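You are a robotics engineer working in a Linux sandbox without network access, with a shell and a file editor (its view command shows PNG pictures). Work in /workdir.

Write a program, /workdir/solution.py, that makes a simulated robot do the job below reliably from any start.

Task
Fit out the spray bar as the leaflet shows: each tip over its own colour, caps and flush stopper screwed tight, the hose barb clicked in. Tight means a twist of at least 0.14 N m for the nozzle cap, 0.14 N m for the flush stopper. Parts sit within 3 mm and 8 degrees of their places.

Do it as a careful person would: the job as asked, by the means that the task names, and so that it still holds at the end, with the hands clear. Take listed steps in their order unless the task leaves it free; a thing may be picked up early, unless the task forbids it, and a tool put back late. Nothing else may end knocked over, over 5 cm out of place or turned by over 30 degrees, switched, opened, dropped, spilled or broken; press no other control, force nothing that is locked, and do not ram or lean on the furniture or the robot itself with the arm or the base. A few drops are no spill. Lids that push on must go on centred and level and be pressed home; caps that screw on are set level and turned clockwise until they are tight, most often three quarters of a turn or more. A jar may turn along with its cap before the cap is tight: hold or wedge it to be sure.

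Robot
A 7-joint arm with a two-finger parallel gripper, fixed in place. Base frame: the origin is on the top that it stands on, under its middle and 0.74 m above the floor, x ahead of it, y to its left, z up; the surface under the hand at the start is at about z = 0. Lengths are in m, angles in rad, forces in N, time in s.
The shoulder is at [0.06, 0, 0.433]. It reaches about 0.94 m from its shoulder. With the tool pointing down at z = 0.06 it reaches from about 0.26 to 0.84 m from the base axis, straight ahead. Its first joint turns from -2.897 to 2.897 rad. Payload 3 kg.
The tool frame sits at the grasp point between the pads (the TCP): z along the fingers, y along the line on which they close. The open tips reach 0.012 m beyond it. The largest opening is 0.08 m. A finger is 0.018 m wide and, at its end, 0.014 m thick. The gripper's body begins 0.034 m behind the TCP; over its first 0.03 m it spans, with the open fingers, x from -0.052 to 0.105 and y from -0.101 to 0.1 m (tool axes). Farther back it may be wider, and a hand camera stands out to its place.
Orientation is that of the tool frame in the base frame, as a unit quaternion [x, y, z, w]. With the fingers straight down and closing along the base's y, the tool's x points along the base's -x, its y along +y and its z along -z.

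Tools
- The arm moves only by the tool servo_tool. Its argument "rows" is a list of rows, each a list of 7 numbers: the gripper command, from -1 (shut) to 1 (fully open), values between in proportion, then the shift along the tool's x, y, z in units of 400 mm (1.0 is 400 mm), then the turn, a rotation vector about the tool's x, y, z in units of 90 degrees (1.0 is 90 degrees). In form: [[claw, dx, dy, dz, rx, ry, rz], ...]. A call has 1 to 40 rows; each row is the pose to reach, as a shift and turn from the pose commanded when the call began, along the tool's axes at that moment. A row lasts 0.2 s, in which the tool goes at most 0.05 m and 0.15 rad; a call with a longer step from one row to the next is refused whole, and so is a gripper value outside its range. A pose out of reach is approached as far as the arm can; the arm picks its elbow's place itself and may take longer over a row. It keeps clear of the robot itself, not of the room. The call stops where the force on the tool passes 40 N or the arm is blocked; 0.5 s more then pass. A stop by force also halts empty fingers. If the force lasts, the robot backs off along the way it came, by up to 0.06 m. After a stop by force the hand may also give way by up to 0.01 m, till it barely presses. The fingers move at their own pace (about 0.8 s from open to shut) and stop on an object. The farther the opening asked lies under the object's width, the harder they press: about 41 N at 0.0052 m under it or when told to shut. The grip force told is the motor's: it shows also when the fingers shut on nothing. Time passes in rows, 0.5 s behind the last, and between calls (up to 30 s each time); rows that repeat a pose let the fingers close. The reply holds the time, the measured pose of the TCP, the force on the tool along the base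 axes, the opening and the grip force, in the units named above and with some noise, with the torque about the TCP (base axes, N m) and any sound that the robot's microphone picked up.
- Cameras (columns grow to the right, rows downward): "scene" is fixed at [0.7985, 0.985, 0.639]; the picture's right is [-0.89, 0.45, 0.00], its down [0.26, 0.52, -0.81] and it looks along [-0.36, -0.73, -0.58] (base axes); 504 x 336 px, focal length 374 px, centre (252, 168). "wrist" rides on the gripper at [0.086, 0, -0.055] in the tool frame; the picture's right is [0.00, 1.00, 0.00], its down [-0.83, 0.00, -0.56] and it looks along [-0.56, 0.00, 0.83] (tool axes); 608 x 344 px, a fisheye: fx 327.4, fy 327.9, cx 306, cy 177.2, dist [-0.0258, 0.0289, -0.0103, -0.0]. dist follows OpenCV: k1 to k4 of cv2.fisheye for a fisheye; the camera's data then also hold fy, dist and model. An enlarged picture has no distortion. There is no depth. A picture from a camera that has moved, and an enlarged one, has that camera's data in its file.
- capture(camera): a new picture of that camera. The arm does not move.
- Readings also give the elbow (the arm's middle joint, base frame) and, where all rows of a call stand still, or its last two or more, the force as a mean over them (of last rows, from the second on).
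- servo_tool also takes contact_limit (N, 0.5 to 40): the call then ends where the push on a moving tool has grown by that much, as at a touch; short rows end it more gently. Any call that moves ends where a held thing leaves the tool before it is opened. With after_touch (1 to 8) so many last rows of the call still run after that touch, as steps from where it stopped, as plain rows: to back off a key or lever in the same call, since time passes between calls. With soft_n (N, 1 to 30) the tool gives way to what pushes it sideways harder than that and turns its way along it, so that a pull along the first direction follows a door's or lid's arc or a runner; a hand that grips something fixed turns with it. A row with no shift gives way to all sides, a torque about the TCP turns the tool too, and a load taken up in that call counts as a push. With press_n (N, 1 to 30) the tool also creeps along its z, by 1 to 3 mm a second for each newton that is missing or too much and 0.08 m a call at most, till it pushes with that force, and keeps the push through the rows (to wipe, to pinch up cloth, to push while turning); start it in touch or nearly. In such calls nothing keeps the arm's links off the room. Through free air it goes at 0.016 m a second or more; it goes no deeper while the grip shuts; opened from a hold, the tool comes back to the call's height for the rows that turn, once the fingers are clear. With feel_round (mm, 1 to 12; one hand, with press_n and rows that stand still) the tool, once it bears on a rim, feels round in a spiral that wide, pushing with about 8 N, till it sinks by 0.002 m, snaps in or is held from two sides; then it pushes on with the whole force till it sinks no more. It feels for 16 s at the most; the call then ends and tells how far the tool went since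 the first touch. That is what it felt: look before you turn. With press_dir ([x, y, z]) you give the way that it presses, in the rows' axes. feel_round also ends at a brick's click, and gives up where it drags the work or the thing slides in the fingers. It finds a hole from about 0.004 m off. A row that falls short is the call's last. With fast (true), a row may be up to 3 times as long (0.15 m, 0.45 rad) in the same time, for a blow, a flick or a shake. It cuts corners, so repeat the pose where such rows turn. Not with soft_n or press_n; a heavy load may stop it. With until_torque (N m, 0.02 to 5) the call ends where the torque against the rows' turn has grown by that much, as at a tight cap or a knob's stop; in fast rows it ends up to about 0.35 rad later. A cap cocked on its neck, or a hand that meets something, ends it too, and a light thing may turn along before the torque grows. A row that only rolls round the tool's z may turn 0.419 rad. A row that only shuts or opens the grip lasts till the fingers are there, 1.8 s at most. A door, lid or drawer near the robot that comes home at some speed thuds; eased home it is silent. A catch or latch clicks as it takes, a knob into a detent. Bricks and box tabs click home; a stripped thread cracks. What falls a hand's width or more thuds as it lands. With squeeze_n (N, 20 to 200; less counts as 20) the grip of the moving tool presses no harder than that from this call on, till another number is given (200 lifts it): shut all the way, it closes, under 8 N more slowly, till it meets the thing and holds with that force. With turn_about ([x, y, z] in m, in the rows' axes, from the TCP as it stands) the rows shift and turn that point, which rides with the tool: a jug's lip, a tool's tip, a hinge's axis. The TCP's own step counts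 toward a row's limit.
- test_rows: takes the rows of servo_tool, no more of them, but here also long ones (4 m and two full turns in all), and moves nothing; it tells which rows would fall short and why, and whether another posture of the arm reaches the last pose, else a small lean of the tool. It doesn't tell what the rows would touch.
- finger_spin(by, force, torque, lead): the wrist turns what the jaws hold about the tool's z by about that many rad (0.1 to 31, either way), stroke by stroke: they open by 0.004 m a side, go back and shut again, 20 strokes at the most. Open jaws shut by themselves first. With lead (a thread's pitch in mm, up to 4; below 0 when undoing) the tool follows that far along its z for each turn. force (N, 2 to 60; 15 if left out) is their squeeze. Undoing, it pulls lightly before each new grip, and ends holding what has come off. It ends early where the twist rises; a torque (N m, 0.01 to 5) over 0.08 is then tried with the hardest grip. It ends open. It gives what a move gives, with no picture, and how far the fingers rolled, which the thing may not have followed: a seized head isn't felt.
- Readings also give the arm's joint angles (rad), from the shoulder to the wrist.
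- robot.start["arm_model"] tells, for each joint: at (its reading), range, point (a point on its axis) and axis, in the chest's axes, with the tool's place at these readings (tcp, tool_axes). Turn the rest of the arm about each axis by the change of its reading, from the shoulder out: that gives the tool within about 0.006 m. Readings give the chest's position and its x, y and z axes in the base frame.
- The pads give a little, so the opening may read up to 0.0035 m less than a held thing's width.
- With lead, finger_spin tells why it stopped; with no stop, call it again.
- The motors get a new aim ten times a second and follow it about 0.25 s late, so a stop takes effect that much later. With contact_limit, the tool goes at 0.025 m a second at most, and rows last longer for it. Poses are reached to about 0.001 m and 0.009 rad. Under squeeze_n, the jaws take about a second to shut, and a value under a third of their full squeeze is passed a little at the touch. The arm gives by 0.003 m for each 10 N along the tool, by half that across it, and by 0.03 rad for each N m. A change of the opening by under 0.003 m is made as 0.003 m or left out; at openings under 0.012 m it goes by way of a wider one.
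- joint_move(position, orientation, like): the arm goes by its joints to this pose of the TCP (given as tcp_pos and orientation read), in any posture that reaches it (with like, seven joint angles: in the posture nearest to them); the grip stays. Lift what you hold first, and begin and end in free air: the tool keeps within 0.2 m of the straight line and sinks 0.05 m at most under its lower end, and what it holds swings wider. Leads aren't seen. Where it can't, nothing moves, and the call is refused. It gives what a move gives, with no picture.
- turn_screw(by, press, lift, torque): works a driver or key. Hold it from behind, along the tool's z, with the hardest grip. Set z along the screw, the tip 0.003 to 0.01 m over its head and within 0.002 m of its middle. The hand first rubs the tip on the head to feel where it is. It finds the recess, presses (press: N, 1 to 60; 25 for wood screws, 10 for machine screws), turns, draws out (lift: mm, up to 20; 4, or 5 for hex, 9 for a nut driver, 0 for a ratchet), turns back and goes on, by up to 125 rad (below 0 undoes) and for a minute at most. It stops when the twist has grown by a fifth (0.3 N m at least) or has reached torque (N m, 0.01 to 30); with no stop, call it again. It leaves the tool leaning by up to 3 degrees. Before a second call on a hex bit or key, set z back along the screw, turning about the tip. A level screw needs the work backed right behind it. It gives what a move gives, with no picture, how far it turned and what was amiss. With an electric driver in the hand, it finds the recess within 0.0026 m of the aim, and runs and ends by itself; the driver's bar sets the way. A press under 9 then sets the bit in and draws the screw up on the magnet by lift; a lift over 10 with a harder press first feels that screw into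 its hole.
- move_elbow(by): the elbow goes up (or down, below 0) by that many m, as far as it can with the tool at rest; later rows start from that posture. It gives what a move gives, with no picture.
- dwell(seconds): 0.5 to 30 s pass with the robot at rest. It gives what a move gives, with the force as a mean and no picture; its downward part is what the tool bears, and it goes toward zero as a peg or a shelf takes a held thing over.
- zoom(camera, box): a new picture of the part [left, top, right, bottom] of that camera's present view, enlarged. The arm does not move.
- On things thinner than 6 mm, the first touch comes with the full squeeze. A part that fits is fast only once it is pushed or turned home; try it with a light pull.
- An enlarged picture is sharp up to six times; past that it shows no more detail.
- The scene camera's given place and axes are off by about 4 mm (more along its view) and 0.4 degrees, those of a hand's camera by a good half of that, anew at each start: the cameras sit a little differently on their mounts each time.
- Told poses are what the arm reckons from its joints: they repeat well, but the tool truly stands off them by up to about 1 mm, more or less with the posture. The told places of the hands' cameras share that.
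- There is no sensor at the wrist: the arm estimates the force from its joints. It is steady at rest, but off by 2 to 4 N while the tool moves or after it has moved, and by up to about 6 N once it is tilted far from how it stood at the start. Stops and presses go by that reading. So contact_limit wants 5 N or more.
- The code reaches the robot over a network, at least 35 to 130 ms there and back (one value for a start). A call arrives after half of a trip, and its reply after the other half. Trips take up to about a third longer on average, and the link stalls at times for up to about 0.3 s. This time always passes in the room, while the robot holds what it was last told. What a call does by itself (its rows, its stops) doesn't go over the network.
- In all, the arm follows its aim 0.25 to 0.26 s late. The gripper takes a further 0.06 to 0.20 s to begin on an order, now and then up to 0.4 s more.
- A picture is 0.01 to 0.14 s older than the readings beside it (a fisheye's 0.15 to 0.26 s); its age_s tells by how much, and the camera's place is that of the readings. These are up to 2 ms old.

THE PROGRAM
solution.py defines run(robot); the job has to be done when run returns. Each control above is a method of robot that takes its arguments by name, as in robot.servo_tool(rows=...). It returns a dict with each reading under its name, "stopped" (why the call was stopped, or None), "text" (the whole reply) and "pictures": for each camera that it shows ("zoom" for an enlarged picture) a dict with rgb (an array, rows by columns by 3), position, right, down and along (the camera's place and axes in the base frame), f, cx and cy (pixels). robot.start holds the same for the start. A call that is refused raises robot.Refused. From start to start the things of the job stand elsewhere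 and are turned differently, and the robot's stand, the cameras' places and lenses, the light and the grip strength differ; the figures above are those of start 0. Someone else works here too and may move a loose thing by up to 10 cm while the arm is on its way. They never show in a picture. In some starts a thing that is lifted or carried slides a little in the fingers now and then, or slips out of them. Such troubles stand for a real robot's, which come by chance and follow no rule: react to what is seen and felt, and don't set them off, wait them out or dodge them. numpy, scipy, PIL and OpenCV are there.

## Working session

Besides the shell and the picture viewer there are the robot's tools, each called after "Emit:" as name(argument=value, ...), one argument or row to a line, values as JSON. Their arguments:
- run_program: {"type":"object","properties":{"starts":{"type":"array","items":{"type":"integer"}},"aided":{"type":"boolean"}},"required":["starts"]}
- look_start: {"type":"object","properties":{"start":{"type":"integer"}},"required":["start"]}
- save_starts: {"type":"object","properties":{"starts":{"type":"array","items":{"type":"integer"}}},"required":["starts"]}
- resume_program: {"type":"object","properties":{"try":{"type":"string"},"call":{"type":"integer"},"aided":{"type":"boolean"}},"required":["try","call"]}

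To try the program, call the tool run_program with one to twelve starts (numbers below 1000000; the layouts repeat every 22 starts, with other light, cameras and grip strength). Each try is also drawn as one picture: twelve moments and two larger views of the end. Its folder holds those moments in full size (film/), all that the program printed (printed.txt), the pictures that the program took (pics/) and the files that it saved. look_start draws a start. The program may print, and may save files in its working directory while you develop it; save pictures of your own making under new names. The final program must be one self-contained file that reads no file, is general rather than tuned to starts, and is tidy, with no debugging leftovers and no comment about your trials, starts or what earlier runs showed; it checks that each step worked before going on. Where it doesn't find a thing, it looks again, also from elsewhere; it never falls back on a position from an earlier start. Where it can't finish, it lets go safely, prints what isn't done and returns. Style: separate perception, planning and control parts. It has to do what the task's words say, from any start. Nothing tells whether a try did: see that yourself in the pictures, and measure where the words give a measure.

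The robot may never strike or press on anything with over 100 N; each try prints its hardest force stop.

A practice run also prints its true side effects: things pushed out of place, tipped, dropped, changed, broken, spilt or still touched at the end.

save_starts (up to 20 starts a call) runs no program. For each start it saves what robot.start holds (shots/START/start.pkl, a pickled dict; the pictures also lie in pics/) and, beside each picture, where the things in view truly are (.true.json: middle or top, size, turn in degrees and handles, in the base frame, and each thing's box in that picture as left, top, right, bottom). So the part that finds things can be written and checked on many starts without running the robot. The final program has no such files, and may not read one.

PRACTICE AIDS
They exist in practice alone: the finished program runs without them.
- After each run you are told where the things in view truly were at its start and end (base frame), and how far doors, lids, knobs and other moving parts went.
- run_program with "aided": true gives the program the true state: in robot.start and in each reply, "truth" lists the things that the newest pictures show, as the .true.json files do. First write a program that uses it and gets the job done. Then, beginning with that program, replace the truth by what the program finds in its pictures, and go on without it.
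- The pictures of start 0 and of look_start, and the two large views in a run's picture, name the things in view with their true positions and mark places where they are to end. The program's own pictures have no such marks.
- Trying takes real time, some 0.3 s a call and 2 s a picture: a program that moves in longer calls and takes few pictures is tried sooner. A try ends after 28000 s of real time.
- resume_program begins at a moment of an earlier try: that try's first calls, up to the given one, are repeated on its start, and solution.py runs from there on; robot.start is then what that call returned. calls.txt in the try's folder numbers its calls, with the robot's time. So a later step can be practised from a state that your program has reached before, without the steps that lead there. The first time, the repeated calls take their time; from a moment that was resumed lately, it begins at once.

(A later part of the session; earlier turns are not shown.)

```bash
cd /workdir && cat src/h_job.py
```

```text
# Where a part is tried when it doesn't go in at once: ahead and sideways of the hand.
NUDGES = [np.zeros(3), *(radius * MM * flat(np.radians(angle)) for radius, angles in
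                         ((1.1, (0, 180, 90, 270)), (2.1, (0, 180, 45, 225, 135, 315, 90, 270))) for angle in angles)]


def if_any(ways):
    """The ways as they are, or None if there are none."""
    first = next(ways, None)
    return first and itertools.chain([first], ways)


class Fitter:
    """Does the leaflet's steps, and checks each of them."""

    def __init__(self, robot):
        self.scout = Scout(robot)
        self.arm, self.site = self.scout.arm, self.scout.site

    def steps_left(self):
        tips = [TIPS[self.site.bar.paints[port]] for port in NOZZLES]
        steps = [step for kinds in ([STRAINER] * 3, [SEAL] * 3, tips, [CAP] * 3) for step in zip(kinds, NOZZLES)]
        return [(kind, port) for kind, port in steps + [(BARB, INLET), (STOPPER, FLUSH)]
                if all(thing.kind is not kind for thing in self.site.on(port))]

    def clear_bar(self):
        """Draws out the parts that lie too close to the bar to be taken, while its bare ports leave most room."""
        for _ in range(6):
            guess = next(filter(self.is_stuck, self.site.loose), None)
            if guess is None:
                break
            with contextlib.suppress(Setback):
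                thing = self.scout.examine(guess)
                if thing and self.is_stuck(thing):
                    self.shove(thing)

    def is_stuck(self, thing):
        along, across, _ = np.abs(self.site.bar.pose.local(thing.middle))
        return (along < 0.23 and across < 0.05 and any(kind is thing.kind for kind, _ in self.steps_left())
                and not if_any(self.scout.planner(thing).grasps(thing, lifting_poses(thing))))

    def work(self):
        self.clear_bar()
        setbacks, troubled = collections.Counter(), False
        while steps := self.steps_left():
            kind, port = steps[0]
            try:
                (self.recover if troubled else self.do)(kind, port)
                troubled = False
            except Setback as setback:
                print(f"{kind.name}, {port.name}: {setback}")
                setbacks[kind, port], troubled = setbacks[kind, port] + 1, True
            if setbacks[kind, port] > 12:
                raise DeadEnd(f"the {kind.name} doesn't go onto the {port.name}")

    def do(self, kind, port):
        if port in self.site.unchecked:
            self.look_again(self.site.unchecked[port], [])
        else:
            self.bring(kind, port)
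        thing = self.confirm(port)
        if kind is BARB:
            thing = self.press_home(thing, port)
        elif kind.winged:
            thing = self.screw_down(thing, port)
        del self.site.unchecked[port]
        self.site.fitted.append(thing)

    def recover(self, kind, port):
        """After a setback: lays down what is still held, or looks for what has slipped out.

        What lies loosely on the nozzles may have suffered, and is to be checked again.
        """
        seat, here = self.site.seat(kind, port), self.arm.pose.p
        if self.arm.holding:
            self.lay_down(seat)
        elif self.arm.load:
            self.arm.load = None
            if np.linalg.norm((here - seat.p)[:2]) < 0.06:
                self.site.unchecked.setdefault(port, Thing(kind, seat))
            self.scout.scan(here)
        self.site.distrust()

    def bring(self, kind, port):
        """Fetches a part and sets it on its port. One that lies awkwardly is first brought into the open."""
        seat = self.site.seat(kind, port)
        for _ in range(4):
            thing = self.scout.find(kind)
            planner = self.scout.planner(thing)
            if grasps := if_any(planner.transfers(thing, seat)):
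                self.pick(thing, grasps)
                return self.put(seat, port)
            if grasps := if_any(planner.grasps(thing, lifting_poses(thing))):
                self.pick(thing, grasps)
                self.lay_down(seat)
            else:
                self.shove(thing)
        raise Setback("it can't be taken so that it fits")

    def pick(self, thing, grasps):
        grasp = self.scout.go(grasps)
        view, others = self.scout.snap(thing.middle, 0.04), self.site.around(thing)
        now = thing
        if visible_share(view, thing, others) > 0.4:
            now = fit([view], thing, (1 * MM, 1 * MM, 0.2 * MM, 0.01, 0.01, 0.03), others=others, reach=2 * MM)
            if now.match < 0.4 or np.linalg.norm(now.middle - thing.middle) > 3 * MM:
                raise Setback("it isn't where it was")
        poses = [pose.shifted(now.middle - thing.middle) for pose in grasp.poses]
        sink = 2.5 * MM if thing.kind is SEAL and not thing.perched else 0
        if self.arm.feel_along(poses[:-1] + [poses[-1].shifted(-sink * UP)]) > sink + 2.5 * MM:
            self.site.misses.append(poses[-1])
            self.leave(poses)
            raise Setback("the fingers met something")
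        self.close_on(thing)
        if self.arm.gap < MM or not -4.5 * MM < self.arm.gap - grasp.note < 2 * MM:
            self.site.misses.append(poses[-1])
            self.arm.open(grasp.gap)
            self.leave(poses)
            raise Setback("the fingers missed it")
        self.site.forget(thing)
        tool = self.arm.pose
        self.arm.load = squared(in_hand(now, tool.shifted(tool.R[:, 1] * tool.local(poses[-1].p)[1])))
        self.leave(poses)
        self.look_in_hand()

    def close_on(self, thing):
        """A seal keeps its shape in a firm grip only while a peg fills it."""
        if thing.kind is not SEAL:
            self.arm.grip()
        elif thing.perched:
            self.arm.grip(20)
        else:
            self.arm.pinch(15 * MM)

    def shove(self, thing):
        """Brings a part that the fingers can't get round into the open, and looks where it has got to."""
        way = self.scout.go(self.scout.planner(thing).shoves(thing, heading(self.site.bar.pose.R[:, 0])))
        shift = self.drag(way) if way.note == "drag" else self.push(way) if way.note == "push" else self.nip(thing, way)
        self.site.forget(thing)
        self.site.note(Thing(thing.kind, thing.pose.shifted(shift * [0.7, 0.7, 0]), 0.5))
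        self.scout.scan(thing.middle)

    def drag(self, way):
        """Presses on a part and draws it along. Returns how far."""
        over, end, start, touch = way.poses
        self.site.misses.append(touch)
        if self.arm.feel_along(way.poses[:3], 0.003) < 3 * MM:
            self.arm.feel_along([start, touch.shifted(-4 * MM * UP)], force=5)
            self.arm.move(self.arm.pose.shifted(-2.2 * MM * UP))
            self.arm.move(self.arm.aim.shifted(end.p - start.p), 2 * MM, contact_limit=18)
        shift = self.arm.pose.p - start.p
        self.arm.move(end)
        self.arm.move(over)
        return shift

    def nip(self, thing, way):
        """Catches a bit of a part between the pads and draws it along. Returns how far."""
        over, end, start = way.poses
        self.site.misses.append(start)
        self.arm.feel_along(way.poses)
        self.close_on(thing)
        caught = self.arm.gap > MM
        self.arm.move(end, 3 * MM, contact_limit=18)
        self.arm.open(way.gap)
        self.arm.move(end)
        self.arm.move(over)
        return caught * (end.p - start.p)

    def push(self, way):
        """Pushes a part along with a finger. Returns how far."""
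        start, end = way.poses[2:]
        self.site.misses.append(start)
        if self.arm.feel_along(way.poses[:3], 0.004) < 2 * MM:
            self.arm.move(end, 2 * MM, contact_limit=12)
        shift = self.arm.pose.p - start.p
        self.leave(way.poses)
        return shift

    def leave(self, poses):
        """Goes back out along the poses, from the stretch that the hand has got to."""
        here = self.arm.pose.p
        detours = [np.linalg.norm(a.p - here) + np.linalg.norm(b.p - here) - a.gap_to(b)[0]
                   for a, b in zip(poses, poses[1:])]
        for pose in poses[np.argmin(detours)::-1]:
            if self.arm.move(pose):
                self.arm.move(pose)

    def look_in_hand(self):
        arm, load = self.arm, self.arm.load
        view = self.scout.snap(arm.pose.apply(load.middle), 1.5 * load.kind.size + 4 * MM)
        arm.load = fit_in_hand(view, load)
        arm.lost |= arm.load is load and arm.claw > -1 and is_gone(view, Thing(load.kind, view.tool @ load.pose), ())
        if not arm.holding:
            raise Setback("it slipped out of the fingers")

    def put(self, seat, port):
        """Sets the held part on the port and lets go."""
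        arm, kind = self.arm, self.arm.load.kind
        way = self.scout.go(self.scout.planner().placings(arm.load, arm.gap, seat))
        for nudge in NUDGES:
            self.look_in_hand()
            way = next(self.scout.planner().placings(arm.load, arm.gap, way.note, step=360), None)
            if way is None:
                raise Setback("it has shifted in the fingers")
            side = way.poses[0].R[:, 1]
            hover, goal = (pose.shifted(nudge[0] * np.cross(side, UP) + nudge[1] * side) for pose in way.poses)
            beyond = 0.5 * MM + (kind.heights[1] - kind.heights[2]) * MM
            arm.feel_along([hover, goal.shifted(-beyond * UP)], self.clearance(kind, port) + beyond,
                           force=15 if kind is BARB else 9)
            if arm.holding and arm.pose.apply(arm.load.pose.p)[2] < self.site.bar.level + kind.heights[0] * MM:
                self.site.unchecked[port] = Thing(kind, Pose(seat.p, way.note.R))
                return self.release(way.gap, hover)
            arm.move(hover)
        raise Setback("it doesn't go in")

    def clearance(self, kind, port):
        """How far over its seat a part is still clear of the port and of what is on it."""
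        tops = [thing.pose.apply(thing.kind.points)[:, 2].max() for thing in self.site.on(port)]
        return max([self.site.bar.mouth(port)[2], *tops]) - self.site.seat(kind, port).p[2] + 3 * MM

    def release(self, gap, hover):
        self.arm.open(gap)
        self.arm.move(hover, 0.01)

    def lay_down(self, seat):
        """Lays the held part on bare table, if it can be so that it is easy to take to the seat from there."""
        load = self.arm.load
        places = free_places(self.site, self.scout.surveys, self.arm.pose.p)[:30:3]
        way = self.scout.go(self.scout.planner().stagings(load, self.arm.gap, places, seat))
        if not self.arm.holding:
            raise Setback("it slipped out of the fingers")
        self.arm.feel_along([way.poses[0], way.poses[-1].shifted(-0.5 * MM * UP)])
        self.release(way.gap, way.poses[0])
        self.site.note(Thing(load.kind, way.note))

    def confirm(self, port):
        """The unchecked part as it sits on its port.

        If it doesn't, it counts as loose again, and so does what came out with it.
        """
        thing = self.site.unchecked[port]
        if seated := self.check_seal(thing, port) if thing.kind is SEAL else self.check_seat(thing):
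            self.site.unchecked[port] = seated
            return seated
        if find_bore(self.scout.snap(thing.middle, 0.035), self.site.bar, port, MM) is not None:
            self.site.fitted = [other for other in self.site.fitted if other not in self.site.on(port)]
        self.scout.scan(thing.middle)
        del self.site.unchecked[port]
        self.site.note(Thing(thing.kind, thing.pose.shifted(max(0, self.site.bar.mouth(port)[2] - thing.floor) * UP)))
        raise Setback("it doesn't sit right")

    def look_again(self, thing, views):
        views.append(self.scout.look_at(thing.middle, 0.16, 40, 0.035, views))

    def check_seat(self, thing):
        """The part as it is seen to sit where it should, or None. In doubt, it is looked at from other sides."""
        views = [self.scout.snap(thing.middle, 0.035)]
        while not (seated := sits_right(views[-1], thing, self.site)) and len(views) < 4:
            self.look_again(thing, views)
        return seated

    def check_seal(self, seal, port):
        """The seal if it is seen to lie flat, patted down if need be; None if it isn't there."""
        views, states = [self.scout.snap(seal.middle, 0.035)], []
        while len(states) < 8:
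            states.append(seal_state(views[-1], seal, self.site, port))
            if states[-1] == "flat":
                return seal
            if states[-2:] == ["missing"] * 2 or states[-3:] == [None] * 3:
                return None
            if states[-1] == "askew":
                self.pat_down(seal)
            self.look_again(seal, views)
        raise DeadEnd(f"the seal hangs askew on the {port.name}")

    def pat_down(self, seal):
        """Presses a seal that hangs askew down round the strainer's stem."""
        way = self.scout.go(self.scout.planner().pats(seal))
        self.site.misses.append(way.poses[-1])
        self.arm.feel_along([way.poses[0], way.poses[-1].shifted(-4 * MM * UP)], 0.014, 11)
        self.release(28 * MM, way.poses[0])

    def take_from_above(self, thing):
        """Lowers the upright, open hand round a part on its port. Returns the way that it came."""
        height, opening = UPRIGHT_HOLDS[thing.kind]
        yaws = heading(thing.pose.R[:, 0]) + np.radians(np.arange(0, 360, 180 if thing.kind.winged else 30))
        poses = [Pose(thing.pose.p + height * MM * UP, tool_axes(yaw)) for yaw in yaws]
        ways = [Way([pose.shifted(0.045 * UP), pose], opening * MM, 0) for pose in poses]
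        way = self.scout.go(self.scout.planner().sift(ways))
        if self.arm.feel_along(way.poses) > 2 * MM:
            self.leave(way.poses)
            raise Setback("the fingers met something")
        return way

    def screw_down(self, thing, port):
        """Turns a cap or the stopper clockwise, half a turn at a time, till it is tight."""
        way = self.take_from_above(thing)
        home = self.site.seat(thing.kind, port, home=True)
        pose, turned, tight = way.poses[-1], 0.0, False
        while not tight and turned < 9 * np.pi:
            while self.arm.posture[6] > -0.9:
                self.arm.servo([[0, 0, 0, 0, 0, -angle] for angle in np.linspace(0, np.pi, 10)[1:]])
                pose = pose.turned(np.pi * UP)
            self.arm.move(pose)
            self.arm.grip()
            angle, tight = self.twist(press=turned == 0)
            turned += angle
            self.arm.open(way.gap)
            sunk = min(thing.pose.p[2] - home.p[2], PITCH * turned / (2 * np.pi))
            pose = Pose(way.poses[-1].p - sunk * UP, pose.turned(-angle * UP).R)
        self.arm.move(pose.shifted(0.045 * UP))
        reckoned = self.site.unchecked[port] = Thing(thing.kind, thing.pose.turned(-turned * UP).shifted(-sunk * UP))
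        screwed = Thing(thing.kind, Pose(home.p, reckoned.pose.R))
        seen = tight and self.check_seat(screwed)
        if not seen and not (tight and reckoned.pose.p[2] - home.p[2] < 0.5 * MM):
            raise Setback("it doesn't screw down")
        return seen or screwed

    def twist(self, press):
        """Turns what the fingers hold by half a turn. Returns the angle turned and whether it has come tight.

        It is tight when the torque ends a turn, and ends the next one again at once.
        """
        turned, last_stop = 0.0, None
        while turned < np.pi - 0.05 or last_stop is not None:
            before, rest = self.arm.pose.R, np.pi - turned if last_stop is None else 0.6
            angles = np.linspace(0, rest, int(rest / (0.2 if last_stop is None else 0.05)) + 2)[1:]
            steps = [[0, 0, angle / (2 * np.pi) * PITCH, 0, 0, angle] for angle in angles]
            stopped = self.arm.servo(steps, until_torque=0.35, **({"press_n": 5} if press else {}))
            turned += (-rotvec_of(self.arm.pose.R @ before.T)[2] + 1) % (2 * np.pi) - 1
            if stopped and "torque" not in stopped:
                break
            if stopped and last_stop is not None and turned - last_stop < 0.25:
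                return last_stop, True
            last_stop = turned if stopped else None
        return turned, False

    def press_home(self, thing, port):
        """Pushes the barb straight down till it clicks and withstands a light pull."""
        way = self.take_from_above(thing)
        self.arm.grip()
        for force in (30, 34, 38):
            self.arm.move(way.poses[-1].shifted(-0.02 * UP), 0.8 * MM, contact_limit=force)
            clicked = self.arm.heard
            self.arm.move(way.poses[-1].shifted(-MM * UP), 2 * MM)
            if fast := clicked or self.arm.move(way.poses[-1].shifted(6 * MM * UP), 0.7 * MM, contact_limit=8):
                break
        self.release(way.gap, way.poses[0])
        home = Thing(BARB, self.site.seat(BARB, port, home=True))
        if not (fast and (self.check_seat(home) or clicked)):
            raise Setback("it doesn't click home")
        return home

    def stand_clear(self):
        """Lets go of what is still held, on the table or on whatever lies under the hand, and lifts the hand."""
        if self.arm.holding:
            with contextlib.suppress(Setback):
                self.lay_down(self.site.seat(self.arm.load.kind, NOZZLES[1]))
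        if self.arm.holding:
            self.arm.feel_along([self.arm.pose, self.arm.pose.shifted(-self.arm.pose.p[2] * UP)])
            self.arm.open(self.arm.gap + 8 * MM)
        self.arm.move(self.arm.pose.shifted(max(0.17 - self.arm.pose.p[2], 0) * UP), contact_limit=15)


def run(robot):
    fitter, undone = Fitter(robot), "all steps"
    try:
        fitter.scout.explore()
        undone = None
        fitter.work()
    except (Setback, DeadEnd, robot.Refused) as trouble:
        print(f"Giving up: {trouble}")
    fitter.stand_clear()
    undone = undone or ", ".join(f"{kind.name} ({port.name})" for kind, port in fitter.steps_left())
    print(f"Not done: {undone}" if undone else "The spray bar is fitted out.")
```

```bash
cd /workdir && cat src/g_arm.py
```

```text
# ---------------------------------------------------------------------------- control

class Setback(Exception):
    """A step went wrong, but another look and another try may mend it."""


class DeadEnd(Exception):
    """The job can't go on."""


class Arm:
    """Moves the arm and the fingers, and keeps the newest reading."""

    SHORT = "the arm fell short"

    def __init__(self, robot):
        self.robot, self.reading = robot, robot.start
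        self.kinematics = Kinematics(robot.start)
        self.claw = 1.0
        self.load = None                         # the part that was taken, in the tool's frame
        self.lost = False                        # whether it is known to have fallen out
        self.offsets = np.zeros(7)               # how far the joints truly stand off their readings
        self._aim = tool_pose(robot.start)

    @property
    def error(self):
        return self.kinematics.errors([self.posture], self.offsets)[0]

    @property
    def pose(self):
        return self.error @ tool_pose(self.reading)

    @property
    def aim(self):
        """The pose last commanded, from which rows are reckoned."""
        return self.error @ self._aim

    @property
    def posture(self):
        return np.array(self.reading["joint angles"])

    @property
    def gap(self):
        return self.reading["finger_gap"]

    @property
    def holding(self):
        return self.load is not None and self.gap > MM and not self.lost

    @property
    def heard(self):
        return "heard:" in self.reading["text"]

    def _take(self, reading, aim):
        self.reading = reading
        self.lost |= self.load is not None and "left the tool" in reading["text"]
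        distance, angle = aim.gap_to(tool_pose(reading))
        self._aim = aim if distance < 1.4 * MM and angle < 0.016 and not reading["stopped"] else tool_pose(reading)
        return reading["stopped"] or (self.SHORT if distance > 8 * MM or angle > 0.06 else None)

    def _rows(self, steps):
        return [[self.claw, *row] for row in (np.asarray(steps, float) / np.repeat([0.4, np.pi / 2], 3)).tolist()]

    def _steps(self, poses):
        back = self.aim.inverse()
        return [[*step.p, *rotvec_of(step.R)] for step in (back @ pose for pose in poses)]

    def servo(self, steps, **options):
        """Runs rows of a shift (m) and a turn (rad) in the tool's axes; tells why they stopped short, if they did."""
        aim = self._aim @ Pose(np.array(steps[-1][:3], float), turn(steps[-1][3:]))
        return self._take(self.robot.servo_tool(rows=self._rows(steps), **options), aim)

    def follow(self, poses, **options):
        for first in range(0, len(poses), 40):
            if stopped := self.servo(self._steps(poses[first:first + 40]), **options):
                return stopped
        return None

    def can_follow(self, poses):
        return not poses or "fall short" not in self.robot.test_rows(rows=self._rows(self._steps(poses)))["text"]

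    def move(self, goal, pace=0.012, **options):
        """Goes straight to the pose, by pace metres in a row."""
        return self.follow(line(self.aim, goal, pace), **options)

    def feel_along(self, poses, slow=0.008, force=7):
        """Goes through the poses, creeping the last slow metres, up to a touch. Tells how far short it stayed."""
        goal, way = poses[-1], poses[-1].p - poses[-2].p
        near = goal.shifted(-min(slow, np.linalg.norm(way)) * unit(way))
        stops = [self.aim, *poses[:-1], near]
        path = [pose for a, b in zip(stops, stops[1:]) for pose in line(a, b, 5 * MM) + [b]]
        stopped = self.follow(path + [near, *line(near, goal, 1.5 * MM)], contact_limit=force)
        return goal.gap_to(self.pose)[0] if stopped else 0.0

    def open(self, gap):
        claw, self.load, self.lost = float(np.clip(gap / 0.04 - 1, -0.99, 1)), None, False
        if abs(claw - self.claw) > 0.03 or self.claw == -1:
            self.claw = claw
            self.servo([np.zeros(6)])

    def grip(self, squeeze=200):
        self.claw = -1.0
        self.servo([np.zeros(6)], squeeze_n=squeeze)

    def pinch(self, gap):
        """Closes on a soft part no further than to this opening."""
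        for _ in range(3):
            self.open(gap)
            self.servo([np.zeros(6)] * 2)
            if abs(self.gap - gap) < 0.9 * MM:
                break
            self.open(gap + 8 * MM)

    def swing(self, posture):
        """Goes to the posture by a joint move."""
        p, R = (x[0] for x in self.kinematics.forward(posture)[:2])
        orientation = Rotation.from_matrix(R).as_quat().tolist()
        try:
            reading = self.robot.joint_move(position=p.tolist(), orientation=orientation, like=posture.tolist())
        except self.robot.Refused:
            return self.steer(posture)
        return self._take(reading, Pose(p, R))

    def steer(self, posture):
        """Takes the tool along the path that it has on the straight line of the joints to the posture."""
        p, R = self.kinematics.forward(np.linspace(self.posture, posture, 31))[:2]
        shifts, turns = np.diff(p, axis=0), rotvec_of(R[1:] @ R[:-1].transpose(0, 2, 1))
        strides = max(np.linalg.norm(shifts, axis=1).max() / 0.025, np.linalg.norm(turns, axis=1).max() / 0.11)
        postures = np.linspace(self.posture, posture, int(30 * strides) + 2)[1:]
        poses = list(map(Pose, *self.kinematics.forward(postures)[:2]))
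        return next(filter(None, (self.follow(poses[k:k + 25]) for k in range(0, len(poses), 25))), None)

    def travel(self, legs):
        """Goes a route's legs; tells why it stopped short, if it did."""
        for posture, steered in legs:
            if stopped := self.steer(posture) if steered else self.swing(posture):
                return stopped
        return None


class Scout:
    """Takes the hand about the room, takes pictures, and keeps the site up to date."""

    def __init__(self, robot):
        self.robot, self.arm, self.eye, self.site = robot, Arm(robot), Eye(robot.start), Site()
        self.surveys = []

    def planner(self, without=None):
        return Planner(self.arm.kinematics, room_of(self.site, without), self.arm.posture, self.site.misses)

    def go(self, ways):
        """Takes the hand to the beginning of the first of the ways that it can get to, and returns that way."""
        load = self.arm.load
        for way in itertools.islice(ways, 6):
            route = self.planner().route(way.posture, self.arm.gap if load else way.gap, load)
            if route is None:
                continue
            if not load:
                self.arm.open(way.gap)
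            stopped = self.arm.travel(route)
            if not stopped and self.arm.can_follow(way.poses[1:]):
                return way
            if stopped not in (None, Arm.SHORT):
                raise Setback(f"stopped on the way: {stopped}")
        raise Setback("no free way leads there")

    def picture(self, box):
        """Pictures are older than the readings beside them, so the hand first rests a moment."""
        time.sleep(0.3)
        return View(self.robot.zoom(camera="wrist", box=box)["pictures"]["zoom"], self.arm.pose, self.arm.gap, self.eye)

    def snap(self, target, half):
        return self.picture(self.eye.box(self.arm.pose, target, half))

    def look_at(self, target, distance, tilt, half, unlike=(), **options):
        """A view of what lies within half of the target, from another side than the views in unlike."""
        rays = [target - view.camera.p for view in unlike]
        gap = 0.08 if half > 0.1 or options.get("aside") else self.arm.gap
        self.go(self.planner().viewpoints(self.eye, target, distance, tilt, gap, rays, **options))
        return self.snap(target, half)

    def explore(self):
        """Finds the bar, the leaflet and the parts, and learns where the camera truly sits."""
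        self.arm.move(self.arm.pose.shifted(max(0.42 - self.arm.pose.p[2], 0) * UP), 0.03)
        overviews = self.find_bar()
        self.surveys = [self.survey(along, -0.02, 0.46) for along in (0, 0.28, -0.26)]
        self.site.leaflet = find_leaflet(overviews + self.surveys, self.site.bar) or self.site.leaflet
        self.gauge_ports(overviews + self.surveys)
        self.read_knobs()
        self.site.racks = {rack: pose for rack in RACKS if (pose := find_rack(self.surveys, self.site.bar, rack))}
        for view in self.surveys:
            self.site.take_in(view)

    def find_bar(self):
        views, (width, height) = [], self.eye.frame.tolist()
        for azimuth in np.radians((0, 50, -50, 100, -100)):
            R = tool_axes(azimuth + np.pi, -angle_between(self.eye.told.axis, UP))
            lookout = Pose(0.45 * flat(azimuth) + 0.62 * UP - R @ self.eye.told.p, R)
            self.go(self.planner().sift([Way([lookout], 0.01, 0)]))
            views += [self.picture([left, 0, left + height, height]) for left in (0, width - height)]
            self.eye.learn_table(views)
            bar = find_bar(views)
            leaflet = bar and find_leaflet(views, bar)
            if leaflet:
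                break
        if bar is None:
            raise DeadEnd("the spray bar can't be found")
        self.site.bar, self.site.leaflet = bar, leaflet
        return views

    def survey(self, along, across, distance):
        """A wide view from above of a place in the bar's frame."""
        return self.look_at(self.site.bar.pose.apply([along, across, 0]), distance, 0, distance, leeway=15)

    def gauge_ports(self, wide_views):
        """Calibrates on the pads, and on the empty bores: from all sides and distances, all over the picture."""
        site, eye, kinematics, views, sightings = self.site, self.eye, self.arm.kinematics, [], []
        plan = zip(itertools.cycle((NOZZLES[1], NOZZLES[0], FLUSH, NOZZLES[1], NOZZLES[2], INLET)),
                   itertools.cycle((0.22, 0.17, 0.15, 0.15, 0.24)),
                   itertools.cycle(((0, (0,)), (20, (0,)), (-20, (0,)), (15, (90, -90)))))
        for port, distance, (aside, rolls) in itertools.islice(plan, 24):
            earlier = views[-2:] + [s.view for s in sightings if s.port is port]
            try:
                views.append(self.look_at(site.bar.mouth(port), distance, 30, 0.03, earlier,
                                          aside=aside, rolls=rolls, leeway=10))
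            except Setback:
                continue
            place = find_bore(views[-1], site.bar, port, 15 * MM if len(sightings) < 3 else 5 * MM)
            if place is None:
                continue
            sightings.append(Sighting(port, views[-1], self.arm.posture, place))
            marks = [mark for view in wide_views for mark in find_pads(view)] if len(sightings) > 6 else []
            eye.mount, _, site.bar, misfit = calibrate(eye, kinematics, site.bar, sightings, marks)
            if len(sightings) > 5 and misfit.max() > MM:
                del sightings[misfit.argmax()]
            elif len(sightings) >= 16:
                break
        if len(sightings) < 7:
            raise DeadEnd("the bar's ports can't be made out")
        eye.mount, self.arm.offsets, site.bar, _ = calibrate(eye, kinematics, site.bar, sightings, marks)

    def read_knobs(self):
        bar = self.site.bar
        for port in NOZZLES:
            knob = bar.pose.apply(KNOB + [port.along * MM, 0, 0])
            bar.paints[port] = (read_knob(self.surveys, bar, port)
                                or read_knob([self.look_at(knob, 0.2, 10, 0.04)], bar, port))
            if bar.paints[port] is None:
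                raise DeadEnd(f"the colour of the {port.name} can't be told")

    def scan(self, place):
        self.site.take_in(self.look_at(place * [1, 1, 0], 0.36, 0, 0.36, leeway=15))

    def find(self, kind):
        """A loose part of the kind, seen closely from two sides. Looks further and further afield for it."""
        refuted = []
        stations = ((along, across) for across in (0.14, -0.13, 0.01, 0.3) for along in (0, 0.22, -0.22, 0.44, -0.44))
        for _ in range(40):
            guesses = [thing for thing in self.site.loose
                       if thing.kind is kind
                       and sum(np.linalg.norm(thing.middle - place) < 0.012 for place in refuted) < 2]
            if guesses:
                guess = max(guesses, key=lambda thing: thing.match)
                if thing := self.examine(guess):
                    return thing
                refuted.append(guess.middle)
                self.scan(guess.middle)
            elif station := next(stations, None):
                with contextlib.suppress(Setback):
                    self.site.take_in(self.survey(*station, 0.34), kind)
            else:
                break
        raise DeadEnd(f"no {kind.name} can be found")

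    def examine(self, guess):
        """The part that lies about where the guess does, or None."""
        site, kind, views, thing = self.site, guess.kind, [], guess
        site.forget(guess)
        while len(views) < 2 or (len(views) < 3 and thing.match < 0.7):
            views.append(self.look_at(thing.middle, 0.17, 25, 0.06, views))
            place = thing.middle * [1, 1, 0] + np.clip(thing.floor, site.bar.level, None) * UP
            thing = identify(views, kind, place, site.fixtures, 0.02 if len(views) == 1 else 0.012)
            if thing is None or thing.match < 0.4:
                return None
        for view in views:
            site.take_in(view)
        if thing.match < 0.58:
            return None
        drop = min(thing.floor - site.floors(thing), key=abs)
        if abs(drop) < 2.4 * MM:
            settled = Thing(kind, thing.pose.shifted(-drop * UP))
            spread = MM, MM, 0.03 * MM, 0.003, 0.003, 0.05
            thing = Thing(kind, fit(views, settled, spread, others=site.fixtures, reach=1.5 * MM).pose, thing.match)
        site.loose = [other for other in site.loose
                      if np.linalg.norm(other.middle - thing.middle) > kind.size] + [thing]
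        return thing
```

```bash
cd /workdir && cat src/f_plan.py | head -330
```

```text
FINGER_SKIN = skin(FINGER, 6 * MM)
HAND_SKIN = np.vstack([skin(piece, 17 * MM) for piece in HAND])
WRIST_BALLS = np.array([[0, 0, -130, 47], [0, -60, -135, 35],
                        [0, 0, -170, 52], [0, 0, -210, 56], [0, 0, -250, 52]]) * MM
FAR, DEEP = 0.03, 0.005
HIGH = 0.17                  # from this height on, a joint move may stray as far as it can without touching the bar


def hand_balls(gap, load=None):
    """The hand at that opening, and what it holds, as balls in the tool's frame: x, y, z and radius."""
    finger = FINGER_SKIN + [0, gap / 2, 0]
    parts = [(finger, 0), (finger * [1, -1, 1], 0), (HAND_SKIN, 3 * MM)]
    if load is not None:
        parts.append((load.pose.apply(load.kind.points[::4]), 0))
    return np.vstack([np.column_stack([points, np.full(len(points), radius)]) for points, radius in parts]
                     + [WRIST_BALLS])


def bunched(points):
    """The points' numbers, in rows of a dozen or fewer that lie close together."""
    count = 2 ** max(0, int(np.ceil(np.log2(len(points) / 12))))
    bunches = np.resize(np.arange(len(points)), (1, -(-len(points) // count) * count))
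    while len(bunches) < count:
        widest = np.ptp(points[bunches], axis=1).argmax(1)[:, None]
        bunches = np.take_along_axis(bunches, points[bunches, widest].argsort(1), 1).reshape(2 * len(bunches), -1)
    return bunches


class Room:
    """What the hand and the arm have to keep clear of: the table at its level, and solids with their padding."""

    def __init__(self, level, solids, padded=()):
        self.level, self.lumps, boxes = level, [], []
        for (piece, pose), padding in [(s, 0.0) for s in (BERTH, *solids)] + [(s, 0.012) for s in padded]:
            points, normals = pose.apply(piece.points), piece.planes[:, :3] @ pose.R.T
            self.lumps.append((normals, (piece.planes[:, 3] - normals @ pose.p - padding)[:, None]))
            boxes.append((points.min(0) - padding, points.max(0) + padding))
        self.lows, self.highs = np.transpose(boxes, (1, 2, 0))[..., None]

    def distance(self, points, radii, berth=True):
        """The least gap between the solids and each row of balls, up to FAR; rough if they overlap by more than DEEP.

        The balls are taken in bunches, most of which can be ruled out whole.
        """
        bunches = bunched(points[0])
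        rows, gaps = np.repeat(np.arange(len(points)), len(bunches)), np.full(len(points), FAR)
        points = np.ascontiguousarray(points[:, bunches].reshape(len(rows), -1, 3).T)
        radii, middles = np.tile(radii[bunches].T, len(gaps)), points.mean(1, keepdims=True)
        sizes = (np.linalg.norm(points - middles, axis=0) + radii).max(0)
        near = np.all((middles + (sizes + FAR) > self.lows) & (middles - (sizes + FAR) < self.highs), axis=0)
        near[0] &= berth
        for k in np.flatnonzero(near.any(1)):
            (normals, offsets), at = self.lumps[k], np.flatnonzero(near[k] & (gaps > -DEEP)[rows])
            at = at[(normals @ middles[:, 0, at] + offsets).max(0) - sizes[at] < gaps[rows[at]]]
            apart = (normals @ points[..., at].reshape(3, -1) + offsets).max(0).reshape(len(radii), -1) - radii[:, at]
            np.minimum.at(gaps, rows[at], apart.min(0))
        return gaps

    def hand_gaps(self, p, R, balls):
        """For each tool pose: the gap to the solids and the gap to the table."""
        gaps, heights = np.empty((2, len(p)))
        for batch in (slice(first, first + 128) for first in range(0, len(p), 128)):
            points = p[batch, None] + balls[:, :3] @ R[batch].transpose(0, 2, 1)
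            gaps[batch] = self.distance(points, balls[:, 3])
            heights[batch] = (points[..., 2] - balls[:, 3]).min(1) - self.level
        return gaps, heights

    def arm_gaps(self, points, axes):
        """For each posture: the gap between the wrist or forearm and anything else."""
        wrist, elbow, side = points[:, 5], points[:, 3], axes[:, 5]
        balls = np.stack([wrist + share * (elbow - wrist) + s * side
                          for share, half in ((0, 0.065), (0.2, 0.055), (0.45, 0.045)) for s in (-half, 0, half)], 1)
        radii = np.full(balls.shape[1], 0.06)
        return np.minimum(self.distance(balls, radii, berth=False), (balls[..., 2] - radii).min(1) - self.level)

    def hemming(self, place):
        """How hard it is to get at a place, steeply or aslant from the best side: 0 in the open, 6 under the bar."""
        ways = np.vstack([ring(np.cos(slope), np.sin(slope), 16) for slope in np.radians((40, 65, 90))])
        gaps = self.distance(place + ways[:, None] * np.linspace(0.008, 0.08, 12)[:, None], np.zeros(12), berth=False)
        return (FAR - gaps.reshape(3, -1).max(1).mean()) / (5 * MM)

    def in_sight(self, origin, targets):
        """The share of the targets that no solid hides from the origin."""
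        points = origin + np.linspace(0.15, 0.985, 60)[:, None] * (np.atleast_2d(targets) - origin)[:, None]
        return float(np.mean(self.distance(points, np.zeros(60), berth=False) > 0))


@dataclass(eq=False)
class Way:
    """A way in from free air to a working pose, in straight stretches."""
    poses: list              # the first lies in free air, the last is the working pose
    gap: float               # the fingers' opening on the way
    cost: float
    note: object = None
    posture: np.ndarray = None

    def steps(self, length=8 * MM):
        counts = [int(np.ceil(a.gap_to(b)[0] / length)) for a, b in zip(self.poses, self.poses[1:])]
        return [Pose(a.p + k / n * (b.p - a.p), b.R) for a, b, n in zip(self.poses, self.poses[1:], counts)
                for k in range(n)] + self.poses[-1:]


def crowding(gaps, wanted=8 * MM):
    return 3 * np.maximum(0, 1 - gaps / wanted) ** 2


def rolling(thing, way):
    """A cost for moving a part in a way in which it may roll off; a seal on edge is to topple instead."""
    return np.linalg.norm(np.cross(thing.pose.axis, unit(way))) * (4 if thing.kind is SEAL else 1) * (not thing.standing)


def within_finger(x, z):
    """How far a point lies within the finger's outline, as seen along the line on which it closes."""
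    return np.minimum(0.009 - np.abs(x), 0.012 - z)


def pad_seat(hold, axis, up, height):
    """Where on the pads (x, z of the tool) a hold's middle should lie, and how firm that is (0 to 1).

    axis and up are the part's axis and the vertical in the tool's axes; height is the hold's above the floor.
    """
    middle, length = np.mean(hold.span) * MM, np.ptp(hold.span) * MM
    seats = np.stack(np.meshgrid(np.arange(-9, 9.1, 0.5), [0], np.arange(-3, 12.1, 0.5)), -1).reshape(-1, 3) * MM
    tips = FINGER.points[FINGER.points[:, 2] > -0.01] * [1, 0, 1]
    along, above = (tips[None] - seats[:, None]) @ axis + middle, (tips[None] - seats[:, None]) @ up + height
    allowed = (along.min(1) >= hold.lowest * MM) & (above.min(1) > 0.8 * MM)
    x, _, z = np.moveaxis(seats[:, None] + np.linspace(-0.5, 0.5, 7)[:, None] * length * axis, -1, 0)
    inside = np.minimum(within_finger(x, z), z + 0.005)
    firmness = np.clip(inside / min(3 * MM, length / 2), 0, 1).mean(1) * allowed
    best = np.argmax(firmness - np.linalg.norm(seats - [0, 0, 0.006], axis=1))
    return seats[best], firmness[best]


def closing_lines(thing, hold):
    """The level directions along which the pads may close on a part, each with a cost."""
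    axis = thing.pose.axis
    if hold.across:
        spin, leeway = hold.across
        offsets = np.arange(-leeway, leeway + 1, 8)
        lines = [(thing.pose.R @ flat(np.radians(spin + offset)), 0.6 * (offset / max(leeway, 1)) ** 2)
                 for offset in offsets]
    elif abs(axis[2]) > 0.9:
        lines = [(flat(angle), 0.0) for angle in np.radians(np.arange(0, 180, 10))]
    else:
        lines = [(unit(np.cross(axis, UP)), 0.0)]
    return [(sign * flat(heading(way)), cost + 10 * way[2] ** 2)
            for way, cost in lines if abs(way[2]) < 0.35 for sign in (1, -1)]


def grasp_poses(thing):
    """Every tool pose that takes the part by one of its holds, with the width held and a cost."""
    standing = thing.standing
    pitches = (0, -12, -24, -36, -46, 12, 24) if standing else range(-48, 31, 6)
    lean = 4 if thing.kind is SEAL and not thing.perched else 20
    seats = {}
    for rank, hold in enumerate(thing.kind.holds):
        middle = thing.pose.apply(UP * np.mean(hold.span) * MM)
        height = middle[2] - thing.floor + (8 * MM if thing.perched else 0.5 * MM if thing.kind is SEAL else 0)
        for (across, extra), pitch in itertools.product(closing_lines(thing, hold), pitches):
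            R = tool_axes(heading(across) - np.pi / 2, np.radians(pitch))
            key = rank, *np.round(thing.pose.axis @ R, 1), pitch
            if key not in seats:
                seats[key] = pad_seat(hold, thing.pose.axis @ R, R[2], height)
            seat, firmness = seats[key]
            if firmness > 0.15:
                cost = extra + 2 * rank + 2.5 * (1 - firmness) + (abs(pitch) / lean if standing else (pitch / 50) ** 2)
                yield Pose(middle - R @ seat, R), hold.width * MM, cost


def pinch_poses(thing):
    """Tool poses that pinch the part anywhere between two opposite bulges, with the width held and a cost."""
    points = thing.pose.apply(thing.kind.skin)
    first = heading(thing.pose.R[:, 0] if thing.standing else thing.pose.axis)
    for yaw, pitch in itertools.product(first + np.radians(np.arange(0, 360, 10)), (0, -16, -32, -46, 14, 28)):
        R = tool_axes(yaw, np.radians(pitch))
        tips = thing.floor - (FINGER.points @ R[2]).min()
        places = np.array([thing.middle * [1, 1, 0] + ahead * MM * flat(yaw) + (tips + above * MM) * UP
                           for ahead in np.arange(-22.5, 23, 2.5) for above in (1, 4, 7, 11)])
        x, y, z = np.moveaxis((points @ R)[None] - (places @ R)[:, None], -1, 0)
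        depth = within_finger(x, z)
        reach, contact, firmness = [], [], []
        for side in (y, -y):
            reach.append(np.where(depth > -0.8 * MM, side, -np.inf).max(1))
            touching = (side > reach[-1][:, None] - 0.5 * MM) & (depth > 0) & (z > -0.005)
            firmness.append(np.where(touching, depth, 0).max(1))
            contact.append([np.sum(c * touching, 1) / np.maximum(touching.sum(1), 1) for c in (x, z)])
        firmness, width = np.minimum(*firmness), np.maximum(reach[0] + reach[1], MM)
        askew = np.linalg.norm(np.subtract(*contact), axis=0) / width
        costs = 8 * askew + 2.5 * np.maximum(0, 1 - firmness / (5 * MM)) + abs(pitch) / 40
        for k in np.flatnonzero((firmness > 1.8 * MM) & (askew < 0.35) & (width > 4.5 * MM)):
            yield Pose(places[k] + R[:, 1] * (reach[0][k] - reach[1][k]) / 2, R), round(width[k] / MM) * MM, costs[k]


# How the hand may lean while one fingertip works on a part: pitch and roll (degrees), and the openings (mm).
LEANS = (*((pitch, 0, (0, 34, 78)) for pitch in (0, -15, 15, -30, 30, -42, -49, -57)),
         (0, 22, (0, 34, 78)), (0, 38, (78,)), (-30, 26, (78,)), (18, 30, (78,)))


def stances(yaws):
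    """The tool's axes for each lean, the working finger's axes and lowest corners, the openings and a cost."""
    for yaw, (pitch, roll, gaps), side in itertools.product(yaws, LEANS, (1, -1)):
        R = tool_axes(yaw, np.radians(pitch)) @ turn([np.radians(side * roll), 0, 0])
        heights = FINGER.points @ (R[2] * [1, side, 1])
        sole = FINGER.points[heights < heights.min() + 0.1 * MM]
        yield R, R * [1, side, 1], sole, np.array(gaps) * MM, abs(pitch) / 25 + roll / 15


def pressing_poses(thing, yaws):
    """Tool poses in which a fingertip bears on a crest of the part, with the opening and a cost."""
    points = thing.pose.apply(thing.kind.skin)
    near = cKDTree(points[:, :2]).query_ball_point(points[:, :2], 3 * MM)
    crests, spots = points[points[:, 2] > np.array([points[k, 2].max() for k in near]) - 0.5 * MM], []
    for crest in crests[np.argsort(np.linalg.norm((crests - thing.middle)[:, :2], axis=1) - 3 * crests[:, 2])]:
        if all(np.linalg.norm((crest - spot)[:2]) > 6 * MM for spot in spots):
            spots.append(crest)
    for crest, (R, axes, sole, gaps, cost) in itertools.product(spots, stances(yaws)):
        cost += 250 * np.linalg.norm((crest - thing.middle)[:2]) + {4: 0, 2: 2, 1: 4}[len(sole)]
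        touches = [sole.mean(0), *(0.65 * sole + 0.35 * sole.mean(0) if len(sole) > 1 else ())]
        for (k, touch), gap in itertools.product(enumerate(touches), gaps):
            yield Pose(crest - axes @ (touch + [0, gap / 2, 0]), R), gap, cost + (k > 0) + 12 * gap


def pushing_poses(thing, way, yaws):
    """Tool poses in which a finger, going that way low down, is about to meet the part, with the opening and a cost."""
    points = thing.pose.apply(thing.kind.skin[::len(thing.kind.skin) // 300 + 1])
    low, side = thing.middle[2] + 2 * MM if thing.perched else thing.floor + 1.2 * MM, np.cross(UP, way)
    starts = thing.middle * [1, 1, 0] + low * UP - 0.06 * way + np.arange(-12, 13, 4)[:, None] * MM * side
    for R, axes, sole, gaps, cost in stances(yaws):
        runs = FINGER.entry((points - starts[:, None]) @ axes + sole.mean(0), -way @ axes)
        firsts = runs.min(1)
        levers = (runs <= firsts[:, None] + 0.7 * MM) @ (thing.middle - points)
        askew = np.arctan2(levers @ side, levers @ way)
        for k, gap in itertools.product(np.flatnonzero(np.isfinite(firsts) & (np.abs(askew) < 0.7)), gaps):
            place = starts[k] + (firsts[k] - 2.5 * MM) * way - axes @ (sole.mean(0) + [0, gap / 2, 0])
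            yield Pose(place, R), gap, 1 + cost + 5 * askew[k] ** 2 + 12 * gap


def nipping_poses(thing, yaw):
    """Tool poses in which the pads, low down, close on whatever bit of the part they reach; with opening and cost."""
    points = thing.pose.apply(thing.kind.skin)
    for pitch, ahead in itertools.product((0, -30, -42, -49, 30), np.arange(-36, 6, 1.5) * MM):
        R = tool_axes(yaw, np.radians(pitch))
        finger = FINGER.points @ R.T
        place = thing.middle + ahead * flat(yaw) + (thing.floor + MM - finger[:, 2].min() - thing.middle[2]) * UP
        x, y, z = ((points - place) @ R).T
        bite, passed = within_finger(x, z).max(), y[(points - place) @ flat(yaw) < (finger @ flat(yaw)).max() + MM]
        if bite > MM:
            yield (Pose(place + R[:, 1] * (passed.min() + passed.max()) / 2, R),
                   np.ceil(np.ptp(passed) / (4 * MM) + 1.2) * 4 * MM, 1 + abs(pitch) / 25 + max(0, 8 - bite / MM))


def restings(load):
    """Axes within the hand's lean in which a held part can be let go so that it lies still; the best first."""
    kind, pitches = load.kind, np.radians(np.arange(-48, 33, 2))
    choices = np.array([tool_axes(0, pitch) for pitch in pitches]) @ load.pose.R
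    spins = np.array([turn(spin * UP) for spin in np.radians(np.arange(0, 360, 180 if kind.winged else 4))])
    found = []
    for rest in kind.rests:
        misfits = np.arccos(np.clip(choices[:, 2] @ (spins @ kind.rest_axes(rest)[2]).T, -1, 1)).min(1)
        k = np.argmin(misfits + 0.05 * np.abs(pitches))
        found.append((max(misfits[k], 0.35), rest[0] == 180, abs(pitches[k]), k))
    return [choices[k] for misfit, *_, k in sorted(found) if misfit == min(found)[0]]


def lifting_poses(thing):
    """Tool poses that take the part in any way; if it is upside down, best so that it can be laid on its side."""
    stuck = {}
    for pose, width, cost in itertools.chain(grasp_poses(thing), pinch_poses(thing)):
        key = pose.R.tobytes()
        if key not in stuck:
            stuck[key] = thing.pose.axis[2] < -0.8 and restings(in_hand(thing, pose))[0][2, 2] < -0.8
        yield pose, width, cost + 10 * stuck[key]


class Planner:
    """Chooses viewpoints, grasps, placings and routes in a room."""

    def __init__(self, kinematics, room, posture, misses):
        self.kinematics, self.room, self.posture, self.misses = kinematics, room, posture, misses

    def sift(self, ways, load=None, least=1.2 * MM):
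        """Yields those of the ways that the arm can go, roughly the cheapest first."""
        if ways:
            spare = np.minimum(*(self.kinematics.spare_reach(*stacked([way.poses[k] for way in ways]))
                                 for k in (0, -1)))
            ways = list(itertools.compress(ways, spare > 0))
        for gap in {way.gap for way in ways}:
            group, balls = [way for way in ways if way.gap == gap], hand_balls(gap)
            poses = list({way.poses[-1]: None for way in group})
            gaps, heights = self.room.hand_gaps(*stacked(poses), balls)
            costs = dict(itertools.compress(zip(poses, crowding(gaps)), (gaps > least) & (heights > 0)))
            for way in group:
                way.cost += costs.get(way.poses[-1], np.inf)
        ways, served = sorted((way for way in ways if way.cost < np.inf), key=lambda way: way.cost), set()
        while ways := [way for way in ways if way.poses[-1] not in served]:
            batch, ways = ways[:40], ways[40:]
            inner, reached = self.kinematics.inverse([way.poses[-1] for way in batch],
                                                     free=lambda q: self._arm_gaps(q) > 0)
            outer, entered = self.kinematics.inverse([way.poses[0] for way in batch], inner)
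            gaps = np.minimum(self._arm_gaps(inner), self._arm_gaps(outer))
            costs = (np.maximum(self.kinematics.strain(inner), self.kinematics.strain(outer)) + crowding(gaps, 0.02)
                     + 0.12 * np.abs(outer - self.posture).max(1) + 0.5 * np.abs(outer - inner).max(1))
            for way, posture, cost in zip(batch, outer, costs):
                way.posture, way.cost = posture, way.cost + cost
            for way in sorted(itertools.compress(batch, reached & entered & (gaps > 0)), key=lambda way: way.cost):
                if way.poses[-1] not in served and self._free(way, load(way) if load else None, least):
                    served.add(way.poses[-1])
                    yield way
            served.update(way.poses[-1] for way in itertools.compress(batch, ~reached))

    def _arm_gaps(self, q):
        return self.room.arm_gaps(*self.kinematics.forward(q)[2:])

    def _free(self, way, load, least):
        p, R = stacked(way.steps())
        gaps = self.room.hand_gaps(p, R, hand_balls(way.gap))[0]
        if load is not None:
            points = p[:, None] + load.pose.apply(load.kind.points[::2]) @ R.transpose(0, 2, 1)
            carried = self.room.distance(points, np.zeros(points.shape[1]))
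            if carried.min() < min(carried[-1] - 0.5 * MM, least):
                return False
        return gaps.min() > least and gaps[0] > 6 * MM

    def viewpoints(self, eye, target, distance, tilt, gap, unlike=(), aside=0.0, rolls=(0,), leeway=25):
        """Poses that show the target about tilt degrees off the vertical, from other sides than the rays in unlike.

        The target comes aside degrees under the picture's middle; the camera is rolled by one of the rolls.
        """
```

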